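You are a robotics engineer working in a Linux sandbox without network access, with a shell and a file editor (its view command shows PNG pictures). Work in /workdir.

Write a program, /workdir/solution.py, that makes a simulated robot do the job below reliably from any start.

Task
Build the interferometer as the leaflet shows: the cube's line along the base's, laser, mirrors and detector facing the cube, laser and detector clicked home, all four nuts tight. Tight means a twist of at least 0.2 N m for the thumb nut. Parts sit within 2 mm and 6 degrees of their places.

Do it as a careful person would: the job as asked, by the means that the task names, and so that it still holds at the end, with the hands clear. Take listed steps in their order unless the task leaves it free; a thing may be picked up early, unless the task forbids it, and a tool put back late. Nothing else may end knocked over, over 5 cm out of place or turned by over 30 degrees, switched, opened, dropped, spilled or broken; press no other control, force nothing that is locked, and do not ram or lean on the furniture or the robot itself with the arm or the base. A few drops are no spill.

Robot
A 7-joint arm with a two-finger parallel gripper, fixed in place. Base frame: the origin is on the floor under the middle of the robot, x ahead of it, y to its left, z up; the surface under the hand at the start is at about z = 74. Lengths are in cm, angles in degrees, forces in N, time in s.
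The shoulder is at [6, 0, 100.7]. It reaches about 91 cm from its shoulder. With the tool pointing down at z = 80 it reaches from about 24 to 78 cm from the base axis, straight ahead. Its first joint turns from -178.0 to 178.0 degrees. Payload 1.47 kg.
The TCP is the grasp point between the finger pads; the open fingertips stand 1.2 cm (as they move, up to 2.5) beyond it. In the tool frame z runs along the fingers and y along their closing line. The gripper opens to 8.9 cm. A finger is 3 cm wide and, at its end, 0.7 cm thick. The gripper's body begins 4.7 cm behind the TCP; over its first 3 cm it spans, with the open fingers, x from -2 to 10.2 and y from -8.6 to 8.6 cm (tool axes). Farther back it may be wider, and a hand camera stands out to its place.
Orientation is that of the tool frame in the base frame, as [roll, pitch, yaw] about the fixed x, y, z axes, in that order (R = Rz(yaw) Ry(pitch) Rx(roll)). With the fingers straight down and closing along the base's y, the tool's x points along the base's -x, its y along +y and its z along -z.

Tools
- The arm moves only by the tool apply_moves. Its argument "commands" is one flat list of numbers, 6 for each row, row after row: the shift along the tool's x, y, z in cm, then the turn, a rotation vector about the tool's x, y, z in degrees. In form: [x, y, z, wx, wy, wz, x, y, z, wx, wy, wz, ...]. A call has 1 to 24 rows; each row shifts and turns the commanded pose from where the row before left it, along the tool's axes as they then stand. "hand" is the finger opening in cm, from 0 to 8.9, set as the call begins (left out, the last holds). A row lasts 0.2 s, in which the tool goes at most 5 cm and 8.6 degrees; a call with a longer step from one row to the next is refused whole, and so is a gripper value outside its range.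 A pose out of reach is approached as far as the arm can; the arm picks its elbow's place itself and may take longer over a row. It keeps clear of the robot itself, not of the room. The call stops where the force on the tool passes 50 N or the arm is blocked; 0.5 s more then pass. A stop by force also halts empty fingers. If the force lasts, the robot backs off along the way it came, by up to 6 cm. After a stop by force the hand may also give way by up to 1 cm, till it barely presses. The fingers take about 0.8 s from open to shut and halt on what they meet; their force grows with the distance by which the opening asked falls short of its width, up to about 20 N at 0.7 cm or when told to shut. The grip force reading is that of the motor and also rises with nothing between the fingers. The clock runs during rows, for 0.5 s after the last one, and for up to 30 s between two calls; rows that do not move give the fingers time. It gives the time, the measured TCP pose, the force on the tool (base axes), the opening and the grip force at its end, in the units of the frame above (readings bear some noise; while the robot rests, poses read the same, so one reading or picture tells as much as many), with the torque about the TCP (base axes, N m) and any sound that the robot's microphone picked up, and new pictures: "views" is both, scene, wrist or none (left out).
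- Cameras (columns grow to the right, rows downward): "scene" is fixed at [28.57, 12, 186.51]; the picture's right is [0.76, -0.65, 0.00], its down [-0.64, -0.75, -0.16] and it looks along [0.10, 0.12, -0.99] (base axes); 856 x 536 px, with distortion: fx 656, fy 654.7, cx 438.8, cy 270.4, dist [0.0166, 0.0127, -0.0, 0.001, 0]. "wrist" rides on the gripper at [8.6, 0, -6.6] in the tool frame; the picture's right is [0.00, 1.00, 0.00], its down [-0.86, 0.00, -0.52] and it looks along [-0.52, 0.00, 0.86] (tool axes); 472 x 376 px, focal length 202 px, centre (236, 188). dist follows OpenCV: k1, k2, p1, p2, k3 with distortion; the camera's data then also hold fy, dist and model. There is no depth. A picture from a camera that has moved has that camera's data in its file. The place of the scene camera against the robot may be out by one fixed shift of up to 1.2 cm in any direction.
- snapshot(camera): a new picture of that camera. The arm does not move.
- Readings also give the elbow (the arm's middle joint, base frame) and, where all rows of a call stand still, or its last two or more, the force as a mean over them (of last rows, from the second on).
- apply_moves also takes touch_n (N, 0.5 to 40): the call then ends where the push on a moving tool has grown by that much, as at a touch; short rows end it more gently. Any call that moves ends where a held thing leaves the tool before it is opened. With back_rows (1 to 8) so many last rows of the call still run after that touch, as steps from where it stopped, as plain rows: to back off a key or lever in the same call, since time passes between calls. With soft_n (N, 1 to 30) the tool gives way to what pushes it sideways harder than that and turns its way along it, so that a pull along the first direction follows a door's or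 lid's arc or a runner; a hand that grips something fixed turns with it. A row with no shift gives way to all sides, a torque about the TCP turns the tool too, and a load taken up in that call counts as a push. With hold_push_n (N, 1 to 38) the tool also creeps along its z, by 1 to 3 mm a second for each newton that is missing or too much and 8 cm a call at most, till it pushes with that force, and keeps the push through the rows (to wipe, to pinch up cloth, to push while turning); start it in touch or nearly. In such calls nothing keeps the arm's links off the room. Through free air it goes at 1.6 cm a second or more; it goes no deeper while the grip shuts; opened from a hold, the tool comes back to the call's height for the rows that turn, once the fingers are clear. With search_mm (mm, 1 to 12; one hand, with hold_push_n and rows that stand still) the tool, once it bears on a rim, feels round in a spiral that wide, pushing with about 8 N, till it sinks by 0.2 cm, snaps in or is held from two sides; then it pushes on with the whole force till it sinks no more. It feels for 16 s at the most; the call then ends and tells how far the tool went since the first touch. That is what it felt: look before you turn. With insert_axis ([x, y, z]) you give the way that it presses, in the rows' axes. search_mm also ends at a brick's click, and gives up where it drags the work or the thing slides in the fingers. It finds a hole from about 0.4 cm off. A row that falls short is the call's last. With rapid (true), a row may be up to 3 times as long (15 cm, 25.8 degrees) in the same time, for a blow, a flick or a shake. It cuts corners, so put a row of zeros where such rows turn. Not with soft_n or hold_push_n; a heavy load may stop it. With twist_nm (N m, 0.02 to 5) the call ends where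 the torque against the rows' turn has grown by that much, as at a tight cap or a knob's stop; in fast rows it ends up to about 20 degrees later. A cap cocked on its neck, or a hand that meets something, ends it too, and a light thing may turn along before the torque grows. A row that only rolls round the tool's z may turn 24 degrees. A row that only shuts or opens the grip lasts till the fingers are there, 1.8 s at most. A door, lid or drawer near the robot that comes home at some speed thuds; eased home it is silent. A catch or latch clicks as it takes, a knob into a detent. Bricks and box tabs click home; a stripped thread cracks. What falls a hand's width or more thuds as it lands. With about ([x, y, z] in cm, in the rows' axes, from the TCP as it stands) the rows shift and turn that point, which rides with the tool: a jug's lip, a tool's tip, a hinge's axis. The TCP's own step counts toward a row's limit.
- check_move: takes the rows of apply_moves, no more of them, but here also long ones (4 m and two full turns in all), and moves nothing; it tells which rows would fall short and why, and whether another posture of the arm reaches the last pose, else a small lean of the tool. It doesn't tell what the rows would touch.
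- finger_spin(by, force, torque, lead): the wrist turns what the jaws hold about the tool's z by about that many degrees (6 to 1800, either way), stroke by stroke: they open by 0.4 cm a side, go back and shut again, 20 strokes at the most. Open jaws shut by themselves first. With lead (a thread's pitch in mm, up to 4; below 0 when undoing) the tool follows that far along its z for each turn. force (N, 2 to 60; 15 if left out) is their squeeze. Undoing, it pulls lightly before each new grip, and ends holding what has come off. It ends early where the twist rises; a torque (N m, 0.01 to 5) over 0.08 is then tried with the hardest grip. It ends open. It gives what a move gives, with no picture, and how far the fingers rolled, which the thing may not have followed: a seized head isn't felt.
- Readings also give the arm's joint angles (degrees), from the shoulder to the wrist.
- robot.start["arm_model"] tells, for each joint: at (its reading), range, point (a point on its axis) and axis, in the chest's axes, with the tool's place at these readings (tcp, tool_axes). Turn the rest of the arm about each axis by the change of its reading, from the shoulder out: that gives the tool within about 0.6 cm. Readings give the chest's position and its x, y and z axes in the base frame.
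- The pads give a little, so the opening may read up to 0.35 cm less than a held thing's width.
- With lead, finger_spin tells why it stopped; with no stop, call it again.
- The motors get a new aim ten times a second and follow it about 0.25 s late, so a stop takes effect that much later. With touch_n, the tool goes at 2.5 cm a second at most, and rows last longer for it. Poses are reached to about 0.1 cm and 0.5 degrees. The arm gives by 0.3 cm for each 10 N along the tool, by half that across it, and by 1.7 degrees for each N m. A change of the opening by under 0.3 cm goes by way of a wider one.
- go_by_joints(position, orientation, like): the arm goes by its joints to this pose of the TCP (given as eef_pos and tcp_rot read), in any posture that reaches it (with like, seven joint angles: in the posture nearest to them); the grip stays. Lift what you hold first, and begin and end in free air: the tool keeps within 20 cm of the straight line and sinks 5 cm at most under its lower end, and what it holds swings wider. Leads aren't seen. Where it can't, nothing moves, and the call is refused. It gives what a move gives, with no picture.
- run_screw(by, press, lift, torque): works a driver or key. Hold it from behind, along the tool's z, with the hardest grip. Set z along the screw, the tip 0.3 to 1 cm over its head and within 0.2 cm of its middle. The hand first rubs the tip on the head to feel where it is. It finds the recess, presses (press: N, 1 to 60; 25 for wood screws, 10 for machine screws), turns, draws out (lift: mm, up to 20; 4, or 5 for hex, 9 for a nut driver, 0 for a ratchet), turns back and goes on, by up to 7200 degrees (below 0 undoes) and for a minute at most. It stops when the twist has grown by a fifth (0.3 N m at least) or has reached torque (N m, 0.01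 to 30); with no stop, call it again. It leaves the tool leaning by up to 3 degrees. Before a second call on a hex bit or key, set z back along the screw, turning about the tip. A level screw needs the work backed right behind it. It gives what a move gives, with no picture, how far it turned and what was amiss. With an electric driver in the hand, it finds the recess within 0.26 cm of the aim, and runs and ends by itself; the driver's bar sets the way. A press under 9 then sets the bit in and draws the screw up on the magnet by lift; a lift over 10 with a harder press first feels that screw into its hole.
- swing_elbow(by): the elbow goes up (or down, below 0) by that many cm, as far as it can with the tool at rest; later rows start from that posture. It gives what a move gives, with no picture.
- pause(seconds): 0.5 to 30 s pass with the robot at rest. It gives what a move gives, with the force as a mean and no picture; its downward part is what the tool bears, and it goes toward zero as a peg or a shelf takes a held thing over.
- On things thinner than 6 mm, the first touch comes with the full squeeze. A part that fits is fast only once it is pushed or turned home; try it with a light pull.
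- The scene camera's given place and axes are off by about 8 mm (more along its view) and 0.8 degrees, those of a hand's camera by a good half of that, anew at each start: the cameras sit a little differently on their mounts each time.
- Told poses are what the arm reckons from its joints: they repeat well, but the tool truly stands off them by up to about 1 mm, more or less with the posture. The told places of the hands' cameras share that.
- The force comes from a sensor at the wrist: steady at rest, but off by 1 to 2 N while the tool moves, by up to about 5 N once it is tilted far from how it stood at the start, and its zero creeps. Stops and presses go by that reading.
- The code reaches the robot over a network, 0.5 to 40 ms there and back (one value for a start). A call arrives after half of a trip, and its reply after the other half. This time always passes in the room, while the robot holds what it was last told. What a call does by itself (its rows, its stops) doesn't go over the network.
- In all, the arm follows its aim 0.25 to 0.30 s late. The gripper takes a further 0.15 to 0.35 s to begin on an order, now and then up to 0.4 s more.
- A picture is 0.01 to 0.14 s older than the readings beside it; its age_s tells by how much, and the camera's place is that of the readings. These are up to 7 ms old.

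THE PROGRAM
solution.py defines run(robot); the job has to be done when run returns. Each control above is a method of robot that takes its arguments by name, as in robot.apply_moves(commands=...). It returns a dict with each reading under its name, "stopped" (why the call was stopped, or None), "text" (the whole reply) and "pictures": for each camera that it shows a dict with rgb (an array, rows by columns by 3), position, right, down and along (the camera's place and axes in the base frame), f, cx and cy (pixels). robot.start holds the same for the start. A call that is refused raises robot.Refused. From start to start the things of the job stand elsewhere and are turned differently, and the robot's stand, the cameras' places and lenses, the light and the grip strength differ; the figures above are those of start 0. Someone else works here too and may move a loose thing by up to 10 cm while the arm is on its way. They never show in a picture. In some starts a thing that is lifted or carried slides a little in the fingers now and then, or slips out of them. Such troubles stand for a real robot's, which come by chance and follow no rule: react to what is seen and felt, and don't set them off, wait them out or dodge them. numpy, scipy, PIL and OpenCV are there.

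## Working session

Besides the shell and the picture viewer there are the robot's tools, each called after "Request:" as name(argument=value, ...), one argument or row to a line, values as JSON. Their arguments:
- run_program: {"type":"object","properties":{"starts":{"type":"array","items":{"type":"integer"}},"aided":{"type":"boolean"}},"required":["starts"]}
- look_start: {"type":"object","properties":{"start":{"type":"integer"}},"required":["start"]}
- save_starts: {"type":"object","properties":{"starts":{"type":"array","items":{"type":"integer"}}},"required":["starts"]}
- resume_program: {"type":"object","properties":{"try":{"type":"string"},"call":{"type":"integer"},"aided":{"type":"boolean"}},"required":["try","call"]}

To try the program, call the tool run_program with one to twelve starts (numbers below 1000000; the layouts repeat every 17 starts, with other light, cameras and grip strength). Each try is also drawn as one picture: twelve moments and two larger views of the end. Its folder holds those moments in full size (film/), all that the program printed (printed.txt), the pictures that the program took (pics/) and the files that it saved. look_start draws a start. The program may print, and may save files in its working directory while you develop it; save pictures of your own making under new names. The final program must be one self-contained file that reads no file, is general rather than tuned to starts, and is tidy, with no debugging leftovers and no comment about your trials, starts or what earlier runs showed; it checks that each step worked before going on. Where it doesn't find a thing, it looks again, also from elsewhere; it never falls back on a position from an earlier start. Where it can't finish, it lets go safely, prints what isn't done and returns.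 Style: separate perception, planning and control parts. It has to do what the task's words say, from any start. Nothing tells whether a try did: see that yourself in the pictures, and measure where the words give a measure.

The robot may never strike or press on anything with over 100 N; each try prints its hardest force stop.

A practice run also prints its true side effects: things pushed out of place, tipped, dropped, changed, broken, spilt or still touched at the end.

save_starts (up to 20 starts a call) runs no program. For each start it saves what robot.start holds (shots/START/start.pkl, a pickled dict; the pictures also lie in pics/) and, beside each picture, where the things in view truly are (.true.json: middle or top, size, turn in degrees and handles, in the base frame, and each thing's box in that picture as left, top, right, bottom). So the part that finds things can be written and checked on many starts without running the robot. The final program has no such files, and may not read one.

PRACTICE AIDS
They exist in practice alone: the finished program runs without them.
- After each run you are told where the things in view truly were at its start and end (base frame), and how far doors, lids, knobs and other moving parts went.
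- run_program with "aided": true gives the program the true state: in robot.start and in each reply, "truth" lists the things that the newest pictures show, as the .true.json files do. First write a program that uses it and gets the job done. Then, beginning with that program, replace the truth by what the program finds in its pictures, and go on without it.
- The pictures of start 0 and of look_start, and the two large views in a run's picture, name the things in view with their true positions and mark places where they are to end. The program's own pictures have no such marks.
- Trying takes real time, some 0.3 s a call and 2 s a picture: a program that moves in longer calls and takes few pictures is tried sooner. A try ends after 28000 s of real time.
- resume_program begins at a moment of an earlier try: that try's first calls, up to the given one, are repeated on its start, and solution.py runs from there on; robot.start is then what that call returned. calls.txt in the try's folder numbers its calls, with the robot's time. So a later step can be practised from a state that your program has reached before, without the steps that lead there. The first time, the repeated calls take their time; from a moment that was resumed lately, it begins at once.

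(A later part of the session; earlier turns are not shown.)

```bash
cd /workdir && ls -la . src w dev data | head -120 && wc -l src/*
```

```text
.:
total 60
drwxr-xr-x 10 agent agent  4096 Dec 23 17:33 .
drwxr-xr-x 22 root  root   4096 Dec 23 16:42 ..
drwxr-xr-x  2 agent agent  4096 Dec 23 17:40 data
drwxr-xr-x  2 agent agent  4096 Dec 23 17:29 dev
drwxr-xr-x  2 agent agent  4096 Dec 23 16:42 pics
drwxr-xr-x 24 agent agent  4096 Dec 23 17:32 runs
drwxr-xr-x 19 agent agent  4096 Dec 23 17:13 shots
-rw-r--r--  1 agent agent 15519 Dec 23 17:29 solution.py
drwxr-xr-x  2 agent agent  4096 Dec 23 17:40 src
drwxr-xr-x  3 agent agent  4096 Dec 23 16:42 start0
drwxr-xr-x  2 agent agent  4096 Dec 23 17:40 w

data:
total 217620
drwxr-xr-x  2 agent agent     4096 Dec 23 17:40 .
drwxr-xr-x 10 agent agent     4096 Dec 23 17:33 ..
-rw-r--r--  1 agent agent      956 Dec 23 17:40 big0.pkl
-rw-r--r--  1 agent agent      972 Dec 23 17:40 big12.pkl
-rw-r--r--  1 agent agent      940 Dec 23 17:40 big5.pkl
-rw-r--r--  1 agent agent 12316126 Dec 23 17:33 s0.pkl
-rw-r--r--  1 agent agent 12851509 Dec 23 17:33 s1.pkl
-rw-r--r--  1 agent agent 12316200 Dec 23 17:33 s10.pkl
-rw-r--r--  1 agent agent 12316204 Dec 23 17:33 s11.pkl
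-rw-r--r--  1 agent agent 12851510 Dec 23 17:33 s12.pkl
-rw-r--r--  1 agent agent 12316203 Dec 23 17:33 s13.pkl
-rw-r--r--  1 agent agent 12316163 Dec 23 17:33 s14.pkl
-rw-r--r--  1 agent agent 12316127 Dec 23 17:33 s15.pkl
-rw-r--r--  1 agent agent 12316151 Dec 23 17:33 s16.pkl
-rw-r--r--  1 agent agent 12851500 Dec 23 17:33 s2.pkl
-rw-r--r--  1 agent agent 15527983 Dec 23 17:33 s3.pkl
-rw-r--r--  1 agent agent 16063363 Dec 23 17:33 s4.pkl
-rw-r--r--  1 agent agent 12316201 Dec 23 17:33 s5.pkl
-rw-r--r--  1 agent agent 15527963 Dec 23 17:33 s6.pkl
-rw-r--r--  1 agent agent 12851509 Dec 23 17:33 s7.pkl
-rw-r--r--  1 agent agent 13386839 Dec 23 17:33 s8.pkl
-rw-r--r--  1 agent agent 12315826 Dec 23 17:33 s9.pkl
-rw-r--r--  1 agent agent    40526 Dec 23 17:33 truth.pkl

dev:
total 12
drwxr-xr-x  2 agent agent 4096 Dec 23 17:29 .
drwxr-xr-x 10 agent agent 4096 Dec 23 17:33 ..
-rw-r--r--  1 agent agent 2702 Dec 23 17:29 collect.py

src:
total 76
drwxr-xr-x  2 agent agent  4096 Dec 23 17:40 .
drwxr-xr-x 10 agent agent  4096 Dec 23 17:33 ..
-rw-r--r--  1 agent agent  3198 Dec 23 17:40 00_head.py
-rw-r--r--  1 agent agent  8807 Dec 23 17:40 10_shapes.py
-rw-r--r--  1 agent agent  8481 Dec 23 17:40 12_kit.py
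-rw-r--r--  1 agent agent  8410 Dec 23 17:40 20_view.py
-rw-r--r--  1 agent agent 10001 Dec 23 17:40 22_fit.py
-rw-r--r--  1 agent agent  4895 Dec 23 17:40 24_base.py
-rw-r--r--  1 agent agent  2662 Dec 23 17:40 26_survey.py
-rw-r--r--  1 agent agent  3194 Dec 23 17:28 30_kin.py

w:
total 22372
drwxr-xr-x  2 agent agent    4096 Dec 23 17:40 .
drwxr-xr-x 10 agent agent    4096 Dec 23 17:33 ..
-rw-r--r--  1 agent agent    2732 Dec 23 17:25 cal0.py
-rw-r--r--  1 agent agent    1117 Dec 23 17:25 cal1.py
-rw-r--r--  1 agent agent    2799 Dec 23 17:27 cal2.py
-rw-r--r--  1 agent agent     436 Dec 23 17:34 common.py
-rw-r--r--  1 agent agent     837 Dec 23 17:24 crops.py
-rw-r--r--  1 agent agent    3565 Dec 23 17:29 dots.py
-rw-r--r--  1 agent agent    3583 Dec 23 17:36 edges.py
-rw-r--r--  1 agent agent    1055 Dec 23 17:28 findbase.py
-rw-r--r--  1 agent agent     403 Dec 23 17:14 geo.py
-rw-r--r--  1 agent agent     581 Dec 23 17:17 kin0.py
-rw-r--r--  1 agent agent     687 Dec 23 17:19 leaf.py
-rw-r--r--  1 agent agent    4171 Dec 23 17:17 lib0.py
-rw-r--r--  1 agent agent 1306287 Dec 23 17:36 m.png
-rwxr-xr-x  1 agent agent     110 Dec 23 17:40 mk.sh
-rw-r--r--  1 agent agent     854 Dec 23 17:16 mont.py
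-rw-r--r--  1 agent agent  641658 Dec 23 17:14 sc0.png
-rw-r--r--  1 agent agent  646640 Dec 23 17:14 sc1.png
-rw-r--r--  1 agent agent  620490 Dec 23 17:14 sc10.png
-rw-r--r--  1 agent agent  696994 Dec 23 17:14 sc11.png
-rw-r--r--  1 agent agent  643927 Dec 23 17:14 sc12.png
-rw-r--r--  1 agent agent  569237 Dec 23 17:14 sc13.png
-rw-r--r--  1 agent agent  641487 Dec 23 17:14 sc14.png
-rw-r--r--  1 agent agent  637688 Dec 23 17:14 sc15.png
-rw-r--r--  1 agent agent  697630 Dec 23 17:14 sc16.png
-rw-r--r--  1 agent agent  562130 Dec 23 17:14 sc2.png
-rw-r--r--  1 agent agent  681205 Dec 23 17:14 sc3.png
-rw-r--r--  1 agent agent  585066 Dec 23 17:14 sc4.png
-rw-r--r--  1 agent agent  562401 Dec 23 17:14 sc5.png
-rw-r--r--  1 agent agent  570548 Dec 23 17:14 sc6.png
-rw-r--r--  1 agent agent  659261 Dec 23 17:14 sc7.png
-rw-r--r--  1 agent agent  663094 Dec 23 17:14 sc8.png
-rw-r--r--  1 agent agent  592423 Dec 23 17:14 sc9.png
-rw-r--r--  1 agent agent     930 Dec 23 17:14 sheet.py
-rw-r--r--  1 agent agent 2568389 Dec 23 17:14 sheet0.png
-rw-r--r--  1 agent agent 2399407 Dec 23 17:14 sheet1.png
-rw-r--r--  1 agent agent 2597156 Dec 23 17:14 sheet2.png
-rw-r--r--  1 agent agent 2509040 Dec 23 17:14 sheet3.png
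-rw-r--r--  1 agent agent  714342 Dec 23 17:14 sheet4.png
-rw-r--r--  1 agent agent   14477 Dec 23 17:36 t.py
-rw-r--r--  1 agent agent     772 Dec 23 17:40 t_big.py
-rw-r--r--  1 agent agent     608 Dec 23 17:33 truth.py
  107 src/00_head.py
  172 src/10_shapes.py
  182 src/12_kit.py
  180 src/20_view.py
  187 src/22_fit.py
   91 src/24_base.py
   53 src/26_survey.py
   72 src/30_kin.py
 1044 total
```

```bash
cd /workdir && cat src/00_head.py src/10_shapes.py src/12_kit.py
```

```text
"""Builds the table-top interferometer as its leaflet shows.

Lengths are in cm, angles in degrees, forces in N. The file has five parts: geometry, the shapes of
the kit, perception (wrist camera), planning (kinematics, clearances, grasps) and control (arm
motions and the assembly steps).
"""
import itertools
import math
from dataclasses import dataclass, field
from functools import cached_property

import cv2
import numpy as np
from scipy.optimize import least_squares
from scipy.spatial.transform import Rotation


# ======================================================================================
# Geometry
# ======================================================================================

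EX, EY, EZ = np.eye(3)


class Trouble(Exception):
    """A step did not work out; the caller may look again and retry."""


def unit(v):
    v = np.asarray(v, float)
    return v / np.maximum(np.linalg.norm(v, axis=-1, keepdims=True), 1e-12)


def turn(axis, degrees):
    """Rotation matrix, or a stack of them for an array of angles."""
    return Rotation.from_rotvec(np.multiply.outer(np.radians(degrees), unit(axis))).as_matrix()


def angle_between(a, b):
    return math.degrees(math.acos(np.clip(unit(a) @ unit(b), -1, 1)))


def bearing(v):
    return math.degrees(math.atan2(v[1], v[0]))


def wrap(degrees, period=360):
    return (degrees + period / 2) % period - period / 2


def swing(a, b):
    """The least rotation that takes direction a to direction b."""
    axis = np.cross(a, b)
    if np.linalg.norm(axis) < 1e-9:
        axis = np.cross(a, EX if abs(unit(a)[0]) < 0.9 else EY)
    return turn(axis, angle_between(a, b))


class Pose:
    """A rigid transform."""

    def __init__(self, p=(0, 0, 0), R=np.eye(3)):
        self.p, self.R = np.array(p, float), np.array(R, float)

    def __matmul__(self, other):
        return Pose(self.p + self.R @ other.p, self.R @ other.R)

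    def __call__(self, points):
        return np.asarray(points, float) @ self.R.T + self.p

    def inv(self):
        return Pose(-self.R.T @ self.p, self.R.T)

    def local(self, points):
        return (np.asarray(points, float) - self.p) @ self.R

    def shifted(self, shift):
        return Pose(self.p + shift, self.R)

    def raised(self, height):
        return self.shifted(EZ * height)

    def nudged(self, twist):
        """Shifted by twist[:3] and turned about its own origin by twist[3:] (radians), outer axes."""
        return Pose(self.p + twist[:3], Rotation.from_rotvec(twist[3:]).as_matrix() @ self.R)

    def gap(self, other):
        """Distance and angle to another pose."""
        cosine = (np.trace(self.R.T @ other.R) - 1) / 2
        return float(np.linalg.norm(self.p - other.p)), math.degrees(math.acos(np.clip(cosine, -1, 1)))

    @property
    def yaw(self):
        return bearing(self.R[:, 0])

    @property
    def tilt(self):
        return angle_between(self.R[:, 2], EZ)


def level(p, yaw=0.0):
    return Pose(p, turn(EZ, yaw))


def hand_down(heading, lean=0.0):
    """Tool axes with the fingers down, the camera on the side 'heading', leaning towards it."""
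    return turn(EZ, heading) @ turn(EY, lean) @ np.diag([1.0, -1.0, -1.0])


# ======================================================================================
# The kit: shapes, colours and places
# ======================================================================================

# Each material runs through a few colours from shade to glare (white-balanced, with the bench top
# at mid brightness); the number is how far its hue strays from them.
MATERIALS = {
    "bench": (0.03, [(28, 44, 44), (60, 86, 86), (88, 122, 122), (125, 158, 158)]),
    "board": (0.025, [(95, 96, 88), (160, 158, 146), (215, 212, 198)]),
    "pink": (0.035, [(85, 60, 68), (150, 110, 122), (195, 155, 166)]),
    "grey": (0.03, [(45, 47, 48), (110, 112, 115), (180, 180, 182)]),
    "white": (0.03, [(150, 152, 152), (200, 200, 198), (250, 250, 250)]),
    "black": (0.06, [(12, 14, 15), (35, 37, 38), (70, 70, 72)]),
    "purple": (0.08, [(35, 25, 70), (80, 48, 130), (150, 100, 220)]),
    "blue": (0.08, [(14, 35, 70), (35, 70, 135), (90, 150, 230)]),
    "red": (0.1, [(55, 22, 20), (140, 35, 32), (240, 80, 70)]),
    "yellow": (0.1, [(65, 68, 15), (160, 140, 30), (245, 225, 70)]),
    "brass": (0.1, [(60, 58, 25), (150, 118, 45), (235, 200, 100)]),
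    "orange": (0.1, [(100, 60, 25), (200, 110, 40), (240, 160, 100)]),
    "green": (0.06, [(14, 40, 24), (35, 85, 50), (85, 135, 95)]),
    "steel": (0.03, [(30, 32, 33), (110, 112, 112), (180, 180, 180), (250, 250, 250)]),
    "paper": (0.035, [(70, 70, 68), (150, 148, 140), (215, 212, 200)]),
    "pane": (0.07, [(40, 70, 72), (85, 120, 122), (140, 145, 145), (240, 240, 240)]),
    "ruby": (0.12, [(25, 12, 12), (70, 20, 20), (230, 90, 80)]),
    "pins": (0.12, [(25, 45, 28), (65, 90, 50), (140, 135, 70)]),
    "any": None,
}
MATERIAL = {name: k for k, name in enumerate(MATERIALS)}


@dataclass
class Solid:
    """A box, or an upright cylinder if round; for clearances and for what hides what."""
    pose: Pose
    half: np.ndarray
    material: str = "any"
    round: bool = False

    def placed(self, pose):
        return Solid(pose @ self.pose, self.half, self.material, self.round)

    @property
    def corners(self):
        return self.pose(self.half * np.array(list(itertools.product((-1, 1), repeat=3))))

    def distance(self, points):
        """Signed distance of points from the surface."""
        over = np.abs(self.pose.local(points))
        if self.round:
            over = np.stack([np.hypot(over[..., 0], over[..., 1]), over[..., 2]], -1) - self.half[1:]
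        else:
            over -= self.half
        return np.linalg.norm(np.maximum(over, 0), axis=-1) + np.minimum(over.max(-1), 0)

    def entry(self, origin, rays):
        """How far along each ray the solid begins; infinite for a miss."""
        o, d = self.pose.local(origin), rays @ self.pose.R + 1e-9
        a, b = (-self.half - o) / d, (self.half - o) / d
        near, far = np.minimum(a, b), np.maximum(a, b)
        if self.round:
            dd, od = (d[..., :2] ** 2).sum(-1), d[..., :2] @ o[:2]
            root = np.sqrt(np.maximum(od ** 2 - dd * (o[:2] @ o[:2] - self.half[0] ** 2), 0))
            near[..., 0], far[..., 0] = (-od - root) / dd, (-od + root) / dd
        near, far = near.max(-1), far.min(-1)
        return np.where((near < far) & (near > 0), near, np.inf)


def block(low, high, material="any"):
    low, high = np.array(low, float), np.array(high, float)
    return Solid(Pose((low + high) / 2), np.abs(high - low) / 2, material)


def midpoints(length, step):
    n = max(1, round(length / step))
    return ((np.arange(n) + 0.5) / n - 0.5) * length


class Shape:
    """A thing's solids, its surface as coloured sample points, and its edges as sample points."""

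    def __init__(self, name, step=0.16, edge_step=0.2):
        self.name, self.step, self.edge_step = name, step, edge_step
        self.solids = []
        self.points, self.normals = np.zeros((0, 3)), np.zeros((0, 3))
        self.areas, self.materials = np.zeros(0), np.zeros(0, int)
        self.edges = np.zeros((0, 4, 3))        # point, tangent and the normals on either side
        self.smooth = np.zeros(0, bool)         # edges that show only as an outline

    def add_surface(self, points, normals, area, material):
        self.points = np.vstack([self.points, points])
        self.normals = np.vstack([self.normals, np.broadcast_to(normals, points.shape)])
        self.areas = np.r_[self.areas, np.full(len(points), area / len(points))]
        self.materials = np.r_[self.materials, np.full(len(points), MATERIAL[material])]

    def add_edge(self, points, tangents, left, right, smooth=False):
        self.edges = np.vstack([self.edges, np.stack(np.broadcast_arrays(points, tangents, left, right), 1)])
        self.smooth = np.r_[self.smooth, np.full(len(points), smooth)]

    def line(self, a, b, left, right, smooth=False):
        a, b = np.array(a, float), np.array(b, float)
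        along = midpoints(np.linalg.norm(b - a) - self.edge_step / 2, self.edge_step)
        self.add_edge((a + b) / 2 + np.outer(along, unit(b - a)), unit(b - a), left, right, smooth)

    def box(self, size, material, centre=(0, 0, 0), edges=True):
        half, centre, axes = np.array(size) / 2, np.array(centre, float), np.eye(3)
        self.solids.append(Solid(Pose(centre), half, material))
        for k, side in itertools.product(range(3), (-1, 1)):
            i, j = (k + 1) % 3, (k + 2) % 3
            a, b = np.meshgrid(midpoints(size[i], self.step), midpoints(size[j], self.step))
            middle = centre + side * half[k] * axes[k]
            self.add_surface(middle + np.outer(a, axes[i]) + np.outer(b, axes[j]), side * axes[k],
                             size[i] * size[j], material)
            for other in (-1, 1) if edges else ():
                at = middle + other * half[i] * axes[i]
                self.line(at - half[j] * axes[j], at + half[j] * axes[j], side * axes[k], other * axes[i])
        return self

    def cylinder(self, radius, height, material, centre=(0, 0, 0), axis=EZ, edges=True):
        frame = Pose(centre, swing(EZ, axis))
        self.solids.append(Solid(frame, np.array([radius, radius, height / 2]), material, True))
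        step = min(self.step, radius / 2)
        spokes = turn(axis, midpoints(360, math.degrees(step / radius))) @ frame.R[:, 0]
        for z in midpoints(height, step):
            self.add_surface(frame.p + z * axis + radius * spokes, spokes,
                             2 * math.pi * radius * height / len(midpoints(height, step)), material)
        disc = np.array([(x, y, 0) for x in midpoints(2 * radius, step) for y in midpoints(2 * radius, step)
                         if math.hypot(x, y) < radius])
        for side in (-1, 1):
            self.add_surface(frame(disc + side * height / 2 * EZ), side * axis, math.pi * radius ** 2, material)
            if edges:
                self.add_edge(frame.p + side * height / 2 * axis + radius * spokes, np.cross(axis, spokes),
                              side * axis, spokes)
        for spoke in turn(axis, np.arange(0, 360, 10)) @ frame.R[:, 0] if edges else ():
            at = frame.p + radius * spoke
            self.line(at - height / 2 * axis, at + height / 2 * axis,
                      turn(axis, 5) @ spoke, turn(axis, -5) @ spoke, smooth=True)
        return self

    def paint(self, normal, point, inside, material):
        on_face = (self.normals @ normal > 0.99) & (np.abs((self.points - point) @ normal) < 0.02)
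        self.materials[on_face & inside] = MATERIAL[material]

    def patch(self, normal, corners, material, edges=True):
        """A convex mark on a flat face."""
        corners = np.array(corners, float)
        inside = np.ones(len(self.points), bool)
        for a, b in zip(corners, np.roll(corners, 1, axis=0)):
            across = np.cross(normal, b - a)
            inside &= (self.points - a) @ across * ((corners.mean(0) - a) @ across) >= 0
            if edges and min(solid.distance((a + b) / 2 - 0.2 * normal) for solid in self.solids) < -0.1:
                self.line(a, b, normal, normal)
        self.paint(normal, corners[0], inside, material)
        return self

    def spot(self, normal, centre, radius, material, edges=True):
        """A round mark on a flat face."""
        self.paint(normal, centre, np.linalg.norm(self.points - centre, axis=1) < radius, material)
        if edges:
            count = max(8, round(2 * math.pi * radius / self.edge_step))
            spokes = turn(normal, np.arange(count) * 360 / count) @ swing(EZ, normal)[:, 0]
            self.add_edge(centre + radius * spokes, np.cross(normal, spokes), normal, normal)
        return self

    @property
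    def half(self):
        return self.solids[0].half


def flat(x0, x1, y0, y1, z):
    return [(x0, y0, z), (x1, y0, z), (x1, y1, z), (x0, y1, z)]


@dataclass(eq=False)
class Kind:
    """One sort of thing: its shape, the sides that it can have uppermost, and its symmetries."""
    shape: Shape
    ups: tuple = (EZ,)
    period: float = 360         # it looks the same after this turn about its own z; 0 if round
    reversible: bool = False    # it looks the same upside down
    tells: tuple = ()           # the materials that give it away

    @property
    def name(self):
        return self.shape.name

    @property
    def half(self):
        return self.shape.half

    @property
    def radius(self):
        return float(np.linalg.norm(self.half[:2])) if self.period else float(self.half[0])

    def rest_height(self, R):
        """Height of the origin over the surface that the thing lies on with axes R."""
        depths = []
        for solid in self.shape.solids:
            up = (R @ solid.pose.R)[2]
            across = math.hypot(up[0], up[1]) * solid.half[0] if solid.round else np.abs(up[:2]) @ solid.half[:2]
            depths.append(across + abs(up[2]) * solid.half[2] - R[2] @ solid.pose.p)
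        return max(depths)


def slide(name, colour, window, pane="any"):
    shape = Shape(name).box((0.8, 2.4, 2.8), colour).spot(EZ, (0, 0, 1.4), 0.14, "black", edges=False)
    for side in (EX, -EX):
        shape.spot(side, 0.4 * side + 0.25 * EZ, window, "pane")
        if pane != "any":
            shape.spot(side, 0.4 * side + 0.25 * EZ, window - 0.17, pane, edges=False)
    return Kind(shape, (EZ, -EZ, EX, EY), 180, tells=(colour,))


def cube():
    shape = Shape("cube").box((2, 2, 2.2), "pane").patch(EZ, flat(-1, 1, -1, 1, 1.1), "white", edges=False)
    shape.patch(EZ, turn(EZ, 45).dot(np.transpose(flat(-1.25, 1.25, -0.09, 0.09, 1.1))).T, "black", edges=False)
    return Kind(shape, (EZ, EX, -EX, EY, -EY), 180, tells=("white",))


def mirror():
    shape = Shape("mirror").box((1.4, 2.6, 2.8), "black").patch(EZ, flat(0.3, 0.7, -1.3, 1.3, 1.4), "white")
    shape.spot(EX, (0.7, 0, 0.25), 1.0, "pane")
    for y, z in ((0.75, 0.85), (-0.75, -0.35)):
        shape.cylinder(0.28, 0.4, "brass", (-0.9, y, z), EX, edges=False)
        shape.spot(-EX, (-0.7, y, z), 0.3, "any", edges=False)
    return Kind(shape, (EZ, -EZ, EX, -EX, EY, -EY), tells=("black",))


def detector():
    shape = Shape("detector").box((0.8, 2.6, 2.8), "green").patch(EZ, flat(0.08, 0.4, -1.3, 1.3, 1.4), "white")
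    shape.box((0.2, 1.0, 1.0), "black", (0.5, 0, 0.25), edges=False).spot(EX, (0.6, 0, 0.25), 0.35, "any", edges=False)
    shape.spot(EX, (0.4, 0, 0.25), 0.6, "any", edges=False)
    for side in (EX, -EX):
        pins = [0.4 * side + (0, y, z) for y, z in ((-1.1, -1.4), (1.1, -1.4), (1.1, -0.8), (-1.1, -0.8))]
        shape.patch(side, pins, "pins", edges=False)
    return Kind(shape, (EZ, -EZ, EX, -EX, EY, -EY), tells=("green",))


def laser():
    shape = Shape("laser").box((2.8, 2, 2.6), "brass").patch(EZ, flat(-1.2, 1.2, -0.82, 0.82, 1.3), "yellow", edges=False)
    shape.patch(EZ, [(-0.8, -0.55, 1.3), (0.95, 0, 1.3), (-0.8, 0.55, 1.3)], "black")
    shape.spot(EX, (1.4, 0, 0.35), 0.48, "black").spot(EX, (1.4, 0, 0.35), 0.27, "red", edges=False)
    return Kind(shape, (EZ, -EZ, EX, -EX, EY, -EY), tells=("brass",))


def cartridge():
    shape = Shape("cartridge").cylinder(1.1, 2.6, "white").spot(EZ, (0, 0, 1.3), 0.85, "orange")
    return Kind(shape, (EZ, -EZ, EX), 0, tells=("white", "orange"))


def tube(name, radius, height, bore, material):
    shape = Shape(name).cylinder(radius, height, material)
    for side in (EZ, -EZ):
        shape.spot(side, side * height / 2, bore, "black")
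    return Kind(shape, (EZ, EX), 0, True, (material,))


def wall():
    shape = Shape("wall", 0.6, 0.6)
    for side in (-1, 1):
        shape.box((19.2, 0.4, 3.6), "black", (0, side * 7.7, 0), edges=False)
        shape.box((0.4, 15.0, 3.6), "black", (side * 9.4, 0, 0), edges=False)
    for (x, y), sense in (((9.6, 7.9), 1), ((9.2, 7.5), -1)):
        corners = np.array(flat(-x, x, -y, y, 0))
        for a, b in zip(corners, np.roll(corners, -1, axis=0)):
            out = sense * unit(a + b)
            shape.line(a + 1.8 * EZ, b + 1.8 * EZ, EZ, out, smooth=True)
            shape.line(a - 1.8 * EZ, b - 1.8 * EZ, out, out)
    return Kind(shape, period=180)


def lid():
    shape = Shape("lid", 0.3, 0.4).box((24, 17, 0.3), "any", edges=False)
    corners = np.array(flat(-12, 12, -8.5, 8.5, 0.15))
    for a, b in zip(corners, np.roll(corners, -1, axis=0)):
        shape.line(a, b, EZ, EZ)
    shape.patch(EZ, flat(-8.1, -2.9, -6.45, -4.75, 0.15), "yellow")
    shape.cylinder(KNOB_RADIUS, KNOB_HEIGHT, "black", (0, 0, 0.15 + KNOB_HEIGHT / 2))
    return Kind(shape, tells=("black",))


def board():
    shape = Shape("board", 0.8, 0.8).box((24.8, 12, 0.8), "board")
    shape.solids += [block((x - 1.4, y - 1.8, 0.4), (x + 1.4, y + 1.8, 0.8), "board")
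                     for x in np.arange(-2, 3) * 4.96 for y in (-3, 3)]
    return Kind(shape, period=180)


def tray():
    shape = Shape("tray", 0.8, 0.8).box((22.6, 12.6, 0.4), "pink", edges=False)
    corners = np.array(flat(-11.3, 11.3, -6.3, 6.3, 0.8))
    for a, b in zip(corners, np.roll(corners, -1, axis=0)):
        shape.line(a, b, EZ, unit((a + b) * (1, 1, 0)), smooth=True)
        shape.solids.append(block(a, (b - 0.4 * np.sign(a + b)) * (1, 1, 0), "pink"))
    return Kind(shape, period=180)


def leaflet():
    shape = Shape("leaflet", 1.2, 1.0).box((43, 30.5, 0.3), "paper")
    return Kind(shape, (turn(EX, -58.6)[:, 2],))


def base():
    shape = Shape("base", 0.5).box((24, 17, 1.2), "steel", (0, 0, -1.2), edges=False)
    shape.box((18.2, 14.8, 0.6), "steel", (0, 0, -0.3), edges=False)
    for kind, seat in SOCKETS:
        shape.solids.append(Solid(level(seat.p * (1, 1, 0) + RIM / 2 * EZ, seat.yaw),
                                  np.r_[kind.half[:2] + 0.35, RIM / 2], "steel", not kind.period))
    for stud in STUDS:
        shape.cylinder(0.3, STUD_TOP - PLATE_TOP, "any", stud + (STUD_TOP + PLATE_TOP) / 2 * EZ)
    return Kind(shape)


# The base's frame lies in the middle of its deck, with x from the laser to the cube.
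DECK_HEIGHT, PLATE_TOP, STUD_TOP, RIM = 1.8, -0.6, 4.8, 0.5
KNOB_RADIUS, KNOB_HEIGHT = 1.2, 2.4
STUDS = np.array(flat(-10.9, 10.9, -7.4, 7.4, 0))
DOTS = np.array([(-7.042, -2.18, 0), (-3.912, -2.18, 0), (-1.369, -2.18, 0),
                 (5.03, 3.016, 0), (5.03, -3.211, 0), (5.03, -5.838, 0)])
DOT_COLOURS = [(180, 153, 82), (115, 82, 158), (65, 102, 172), (198, 171, 52), (178, 56, 51), (60, 140, 72)]

CUBE, MIRROR, DETECTOR, LASER, CARTRIDGE = cube(), mirror(), detector(), laser(), cartridge()
LENS, APERTURE = slide("lens", "blue", 0.93), slide("aperture", "purple", 0.3)
FILTER, WAVE_PLATE = slide("filter", "red", 0.97, "ruby"), slide("wave plate", "yellow", 0.8)
SLEEVE, NUT = tube("sleeve", 0.8, 3.6, 0.36, "grey"), tube("nut", 1.25, 1.4, 0.3, "brass")
WALL, LID, BOARD, TRAY, LEAFLET = wall(), lid(), board(), tray(), leaflet()

# The leaflet's steps in their order; a part's x is the way that it faces.
SOCKETS = [(kind, level((x, y, kind.half[2]), yaw)) for kind, x, y, yaw in (
    (CUBE, 2.6, 0, 0), (MIRROR, 7.4, 0, 180), (MIRROR, 2.6, 5.8, -90), (DETECTOR, 2.6, -6, 90), (LASER, -7.2, 0, 0),
    (LENS, -1.4, 0, 0), (APERTURE, -4, 0, 0), (CARTRIDGE, -5.5, 4.7, 0), (FILTER, 2.6, -3.3, 90),
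    (WAVE_PLATE, 2.6, 3.1, 90))]
STEPS = (SOCKETS + [(SLEEVE, level(stud + (PLATE_TOP + 1.8) * EZ)) for stud in STUDS]
         + [(WALL, level((0, 0, PLATE_TOP + 1.8))), (LID, level((0, 0, PLATE_TOP + 3.75)))]
         + [(NUT, level(stud + (PLATE_TOP + 4.6) * EZ)) for stud in STUDS[[0, 2, 1, 3]]])
BASE = base()


def finger_reach(width):
    """How far the fingertips stand beyond the TCP; they swing on links as they close."""
    return math.sqrt(5.5 ** 2 - (width / 2 - 0.9) ** 2) - 3.0


def hand_solids(width):
    """The gripper in the tool's frame; the first two solids are the finger pads."""
    tip, y = finger_reach(width), width / 2
    fingers = [((1.5, y, tip - 3.9), (-1.5, y + 0.7, tip)), ((0.9, y, tip - 4.2), (-0.9, y + 1.3, tip - 1.25)),
               ((1.6, y, tip - 5.5), (-1.6, y + 1.9, tip - 3.9)), ((1.6, y - 0.5, -8), (-1.6, y + 4.2, tip - 5.2))]
    return ([block(np.multiply(a, (1, side, 1)), np.multiply(b, (1, side, 1))) for a, b in fingers for side in (1, -1)]
            + [block((-2, -5, -8), (2, 5, -4.6)), block((-4.5, -5.5, -25), (4.5, 5.5, -8))])


CAMERA_POD = block((4.5, -2.2, -13), (10.8, 2.2, -4.6))
```

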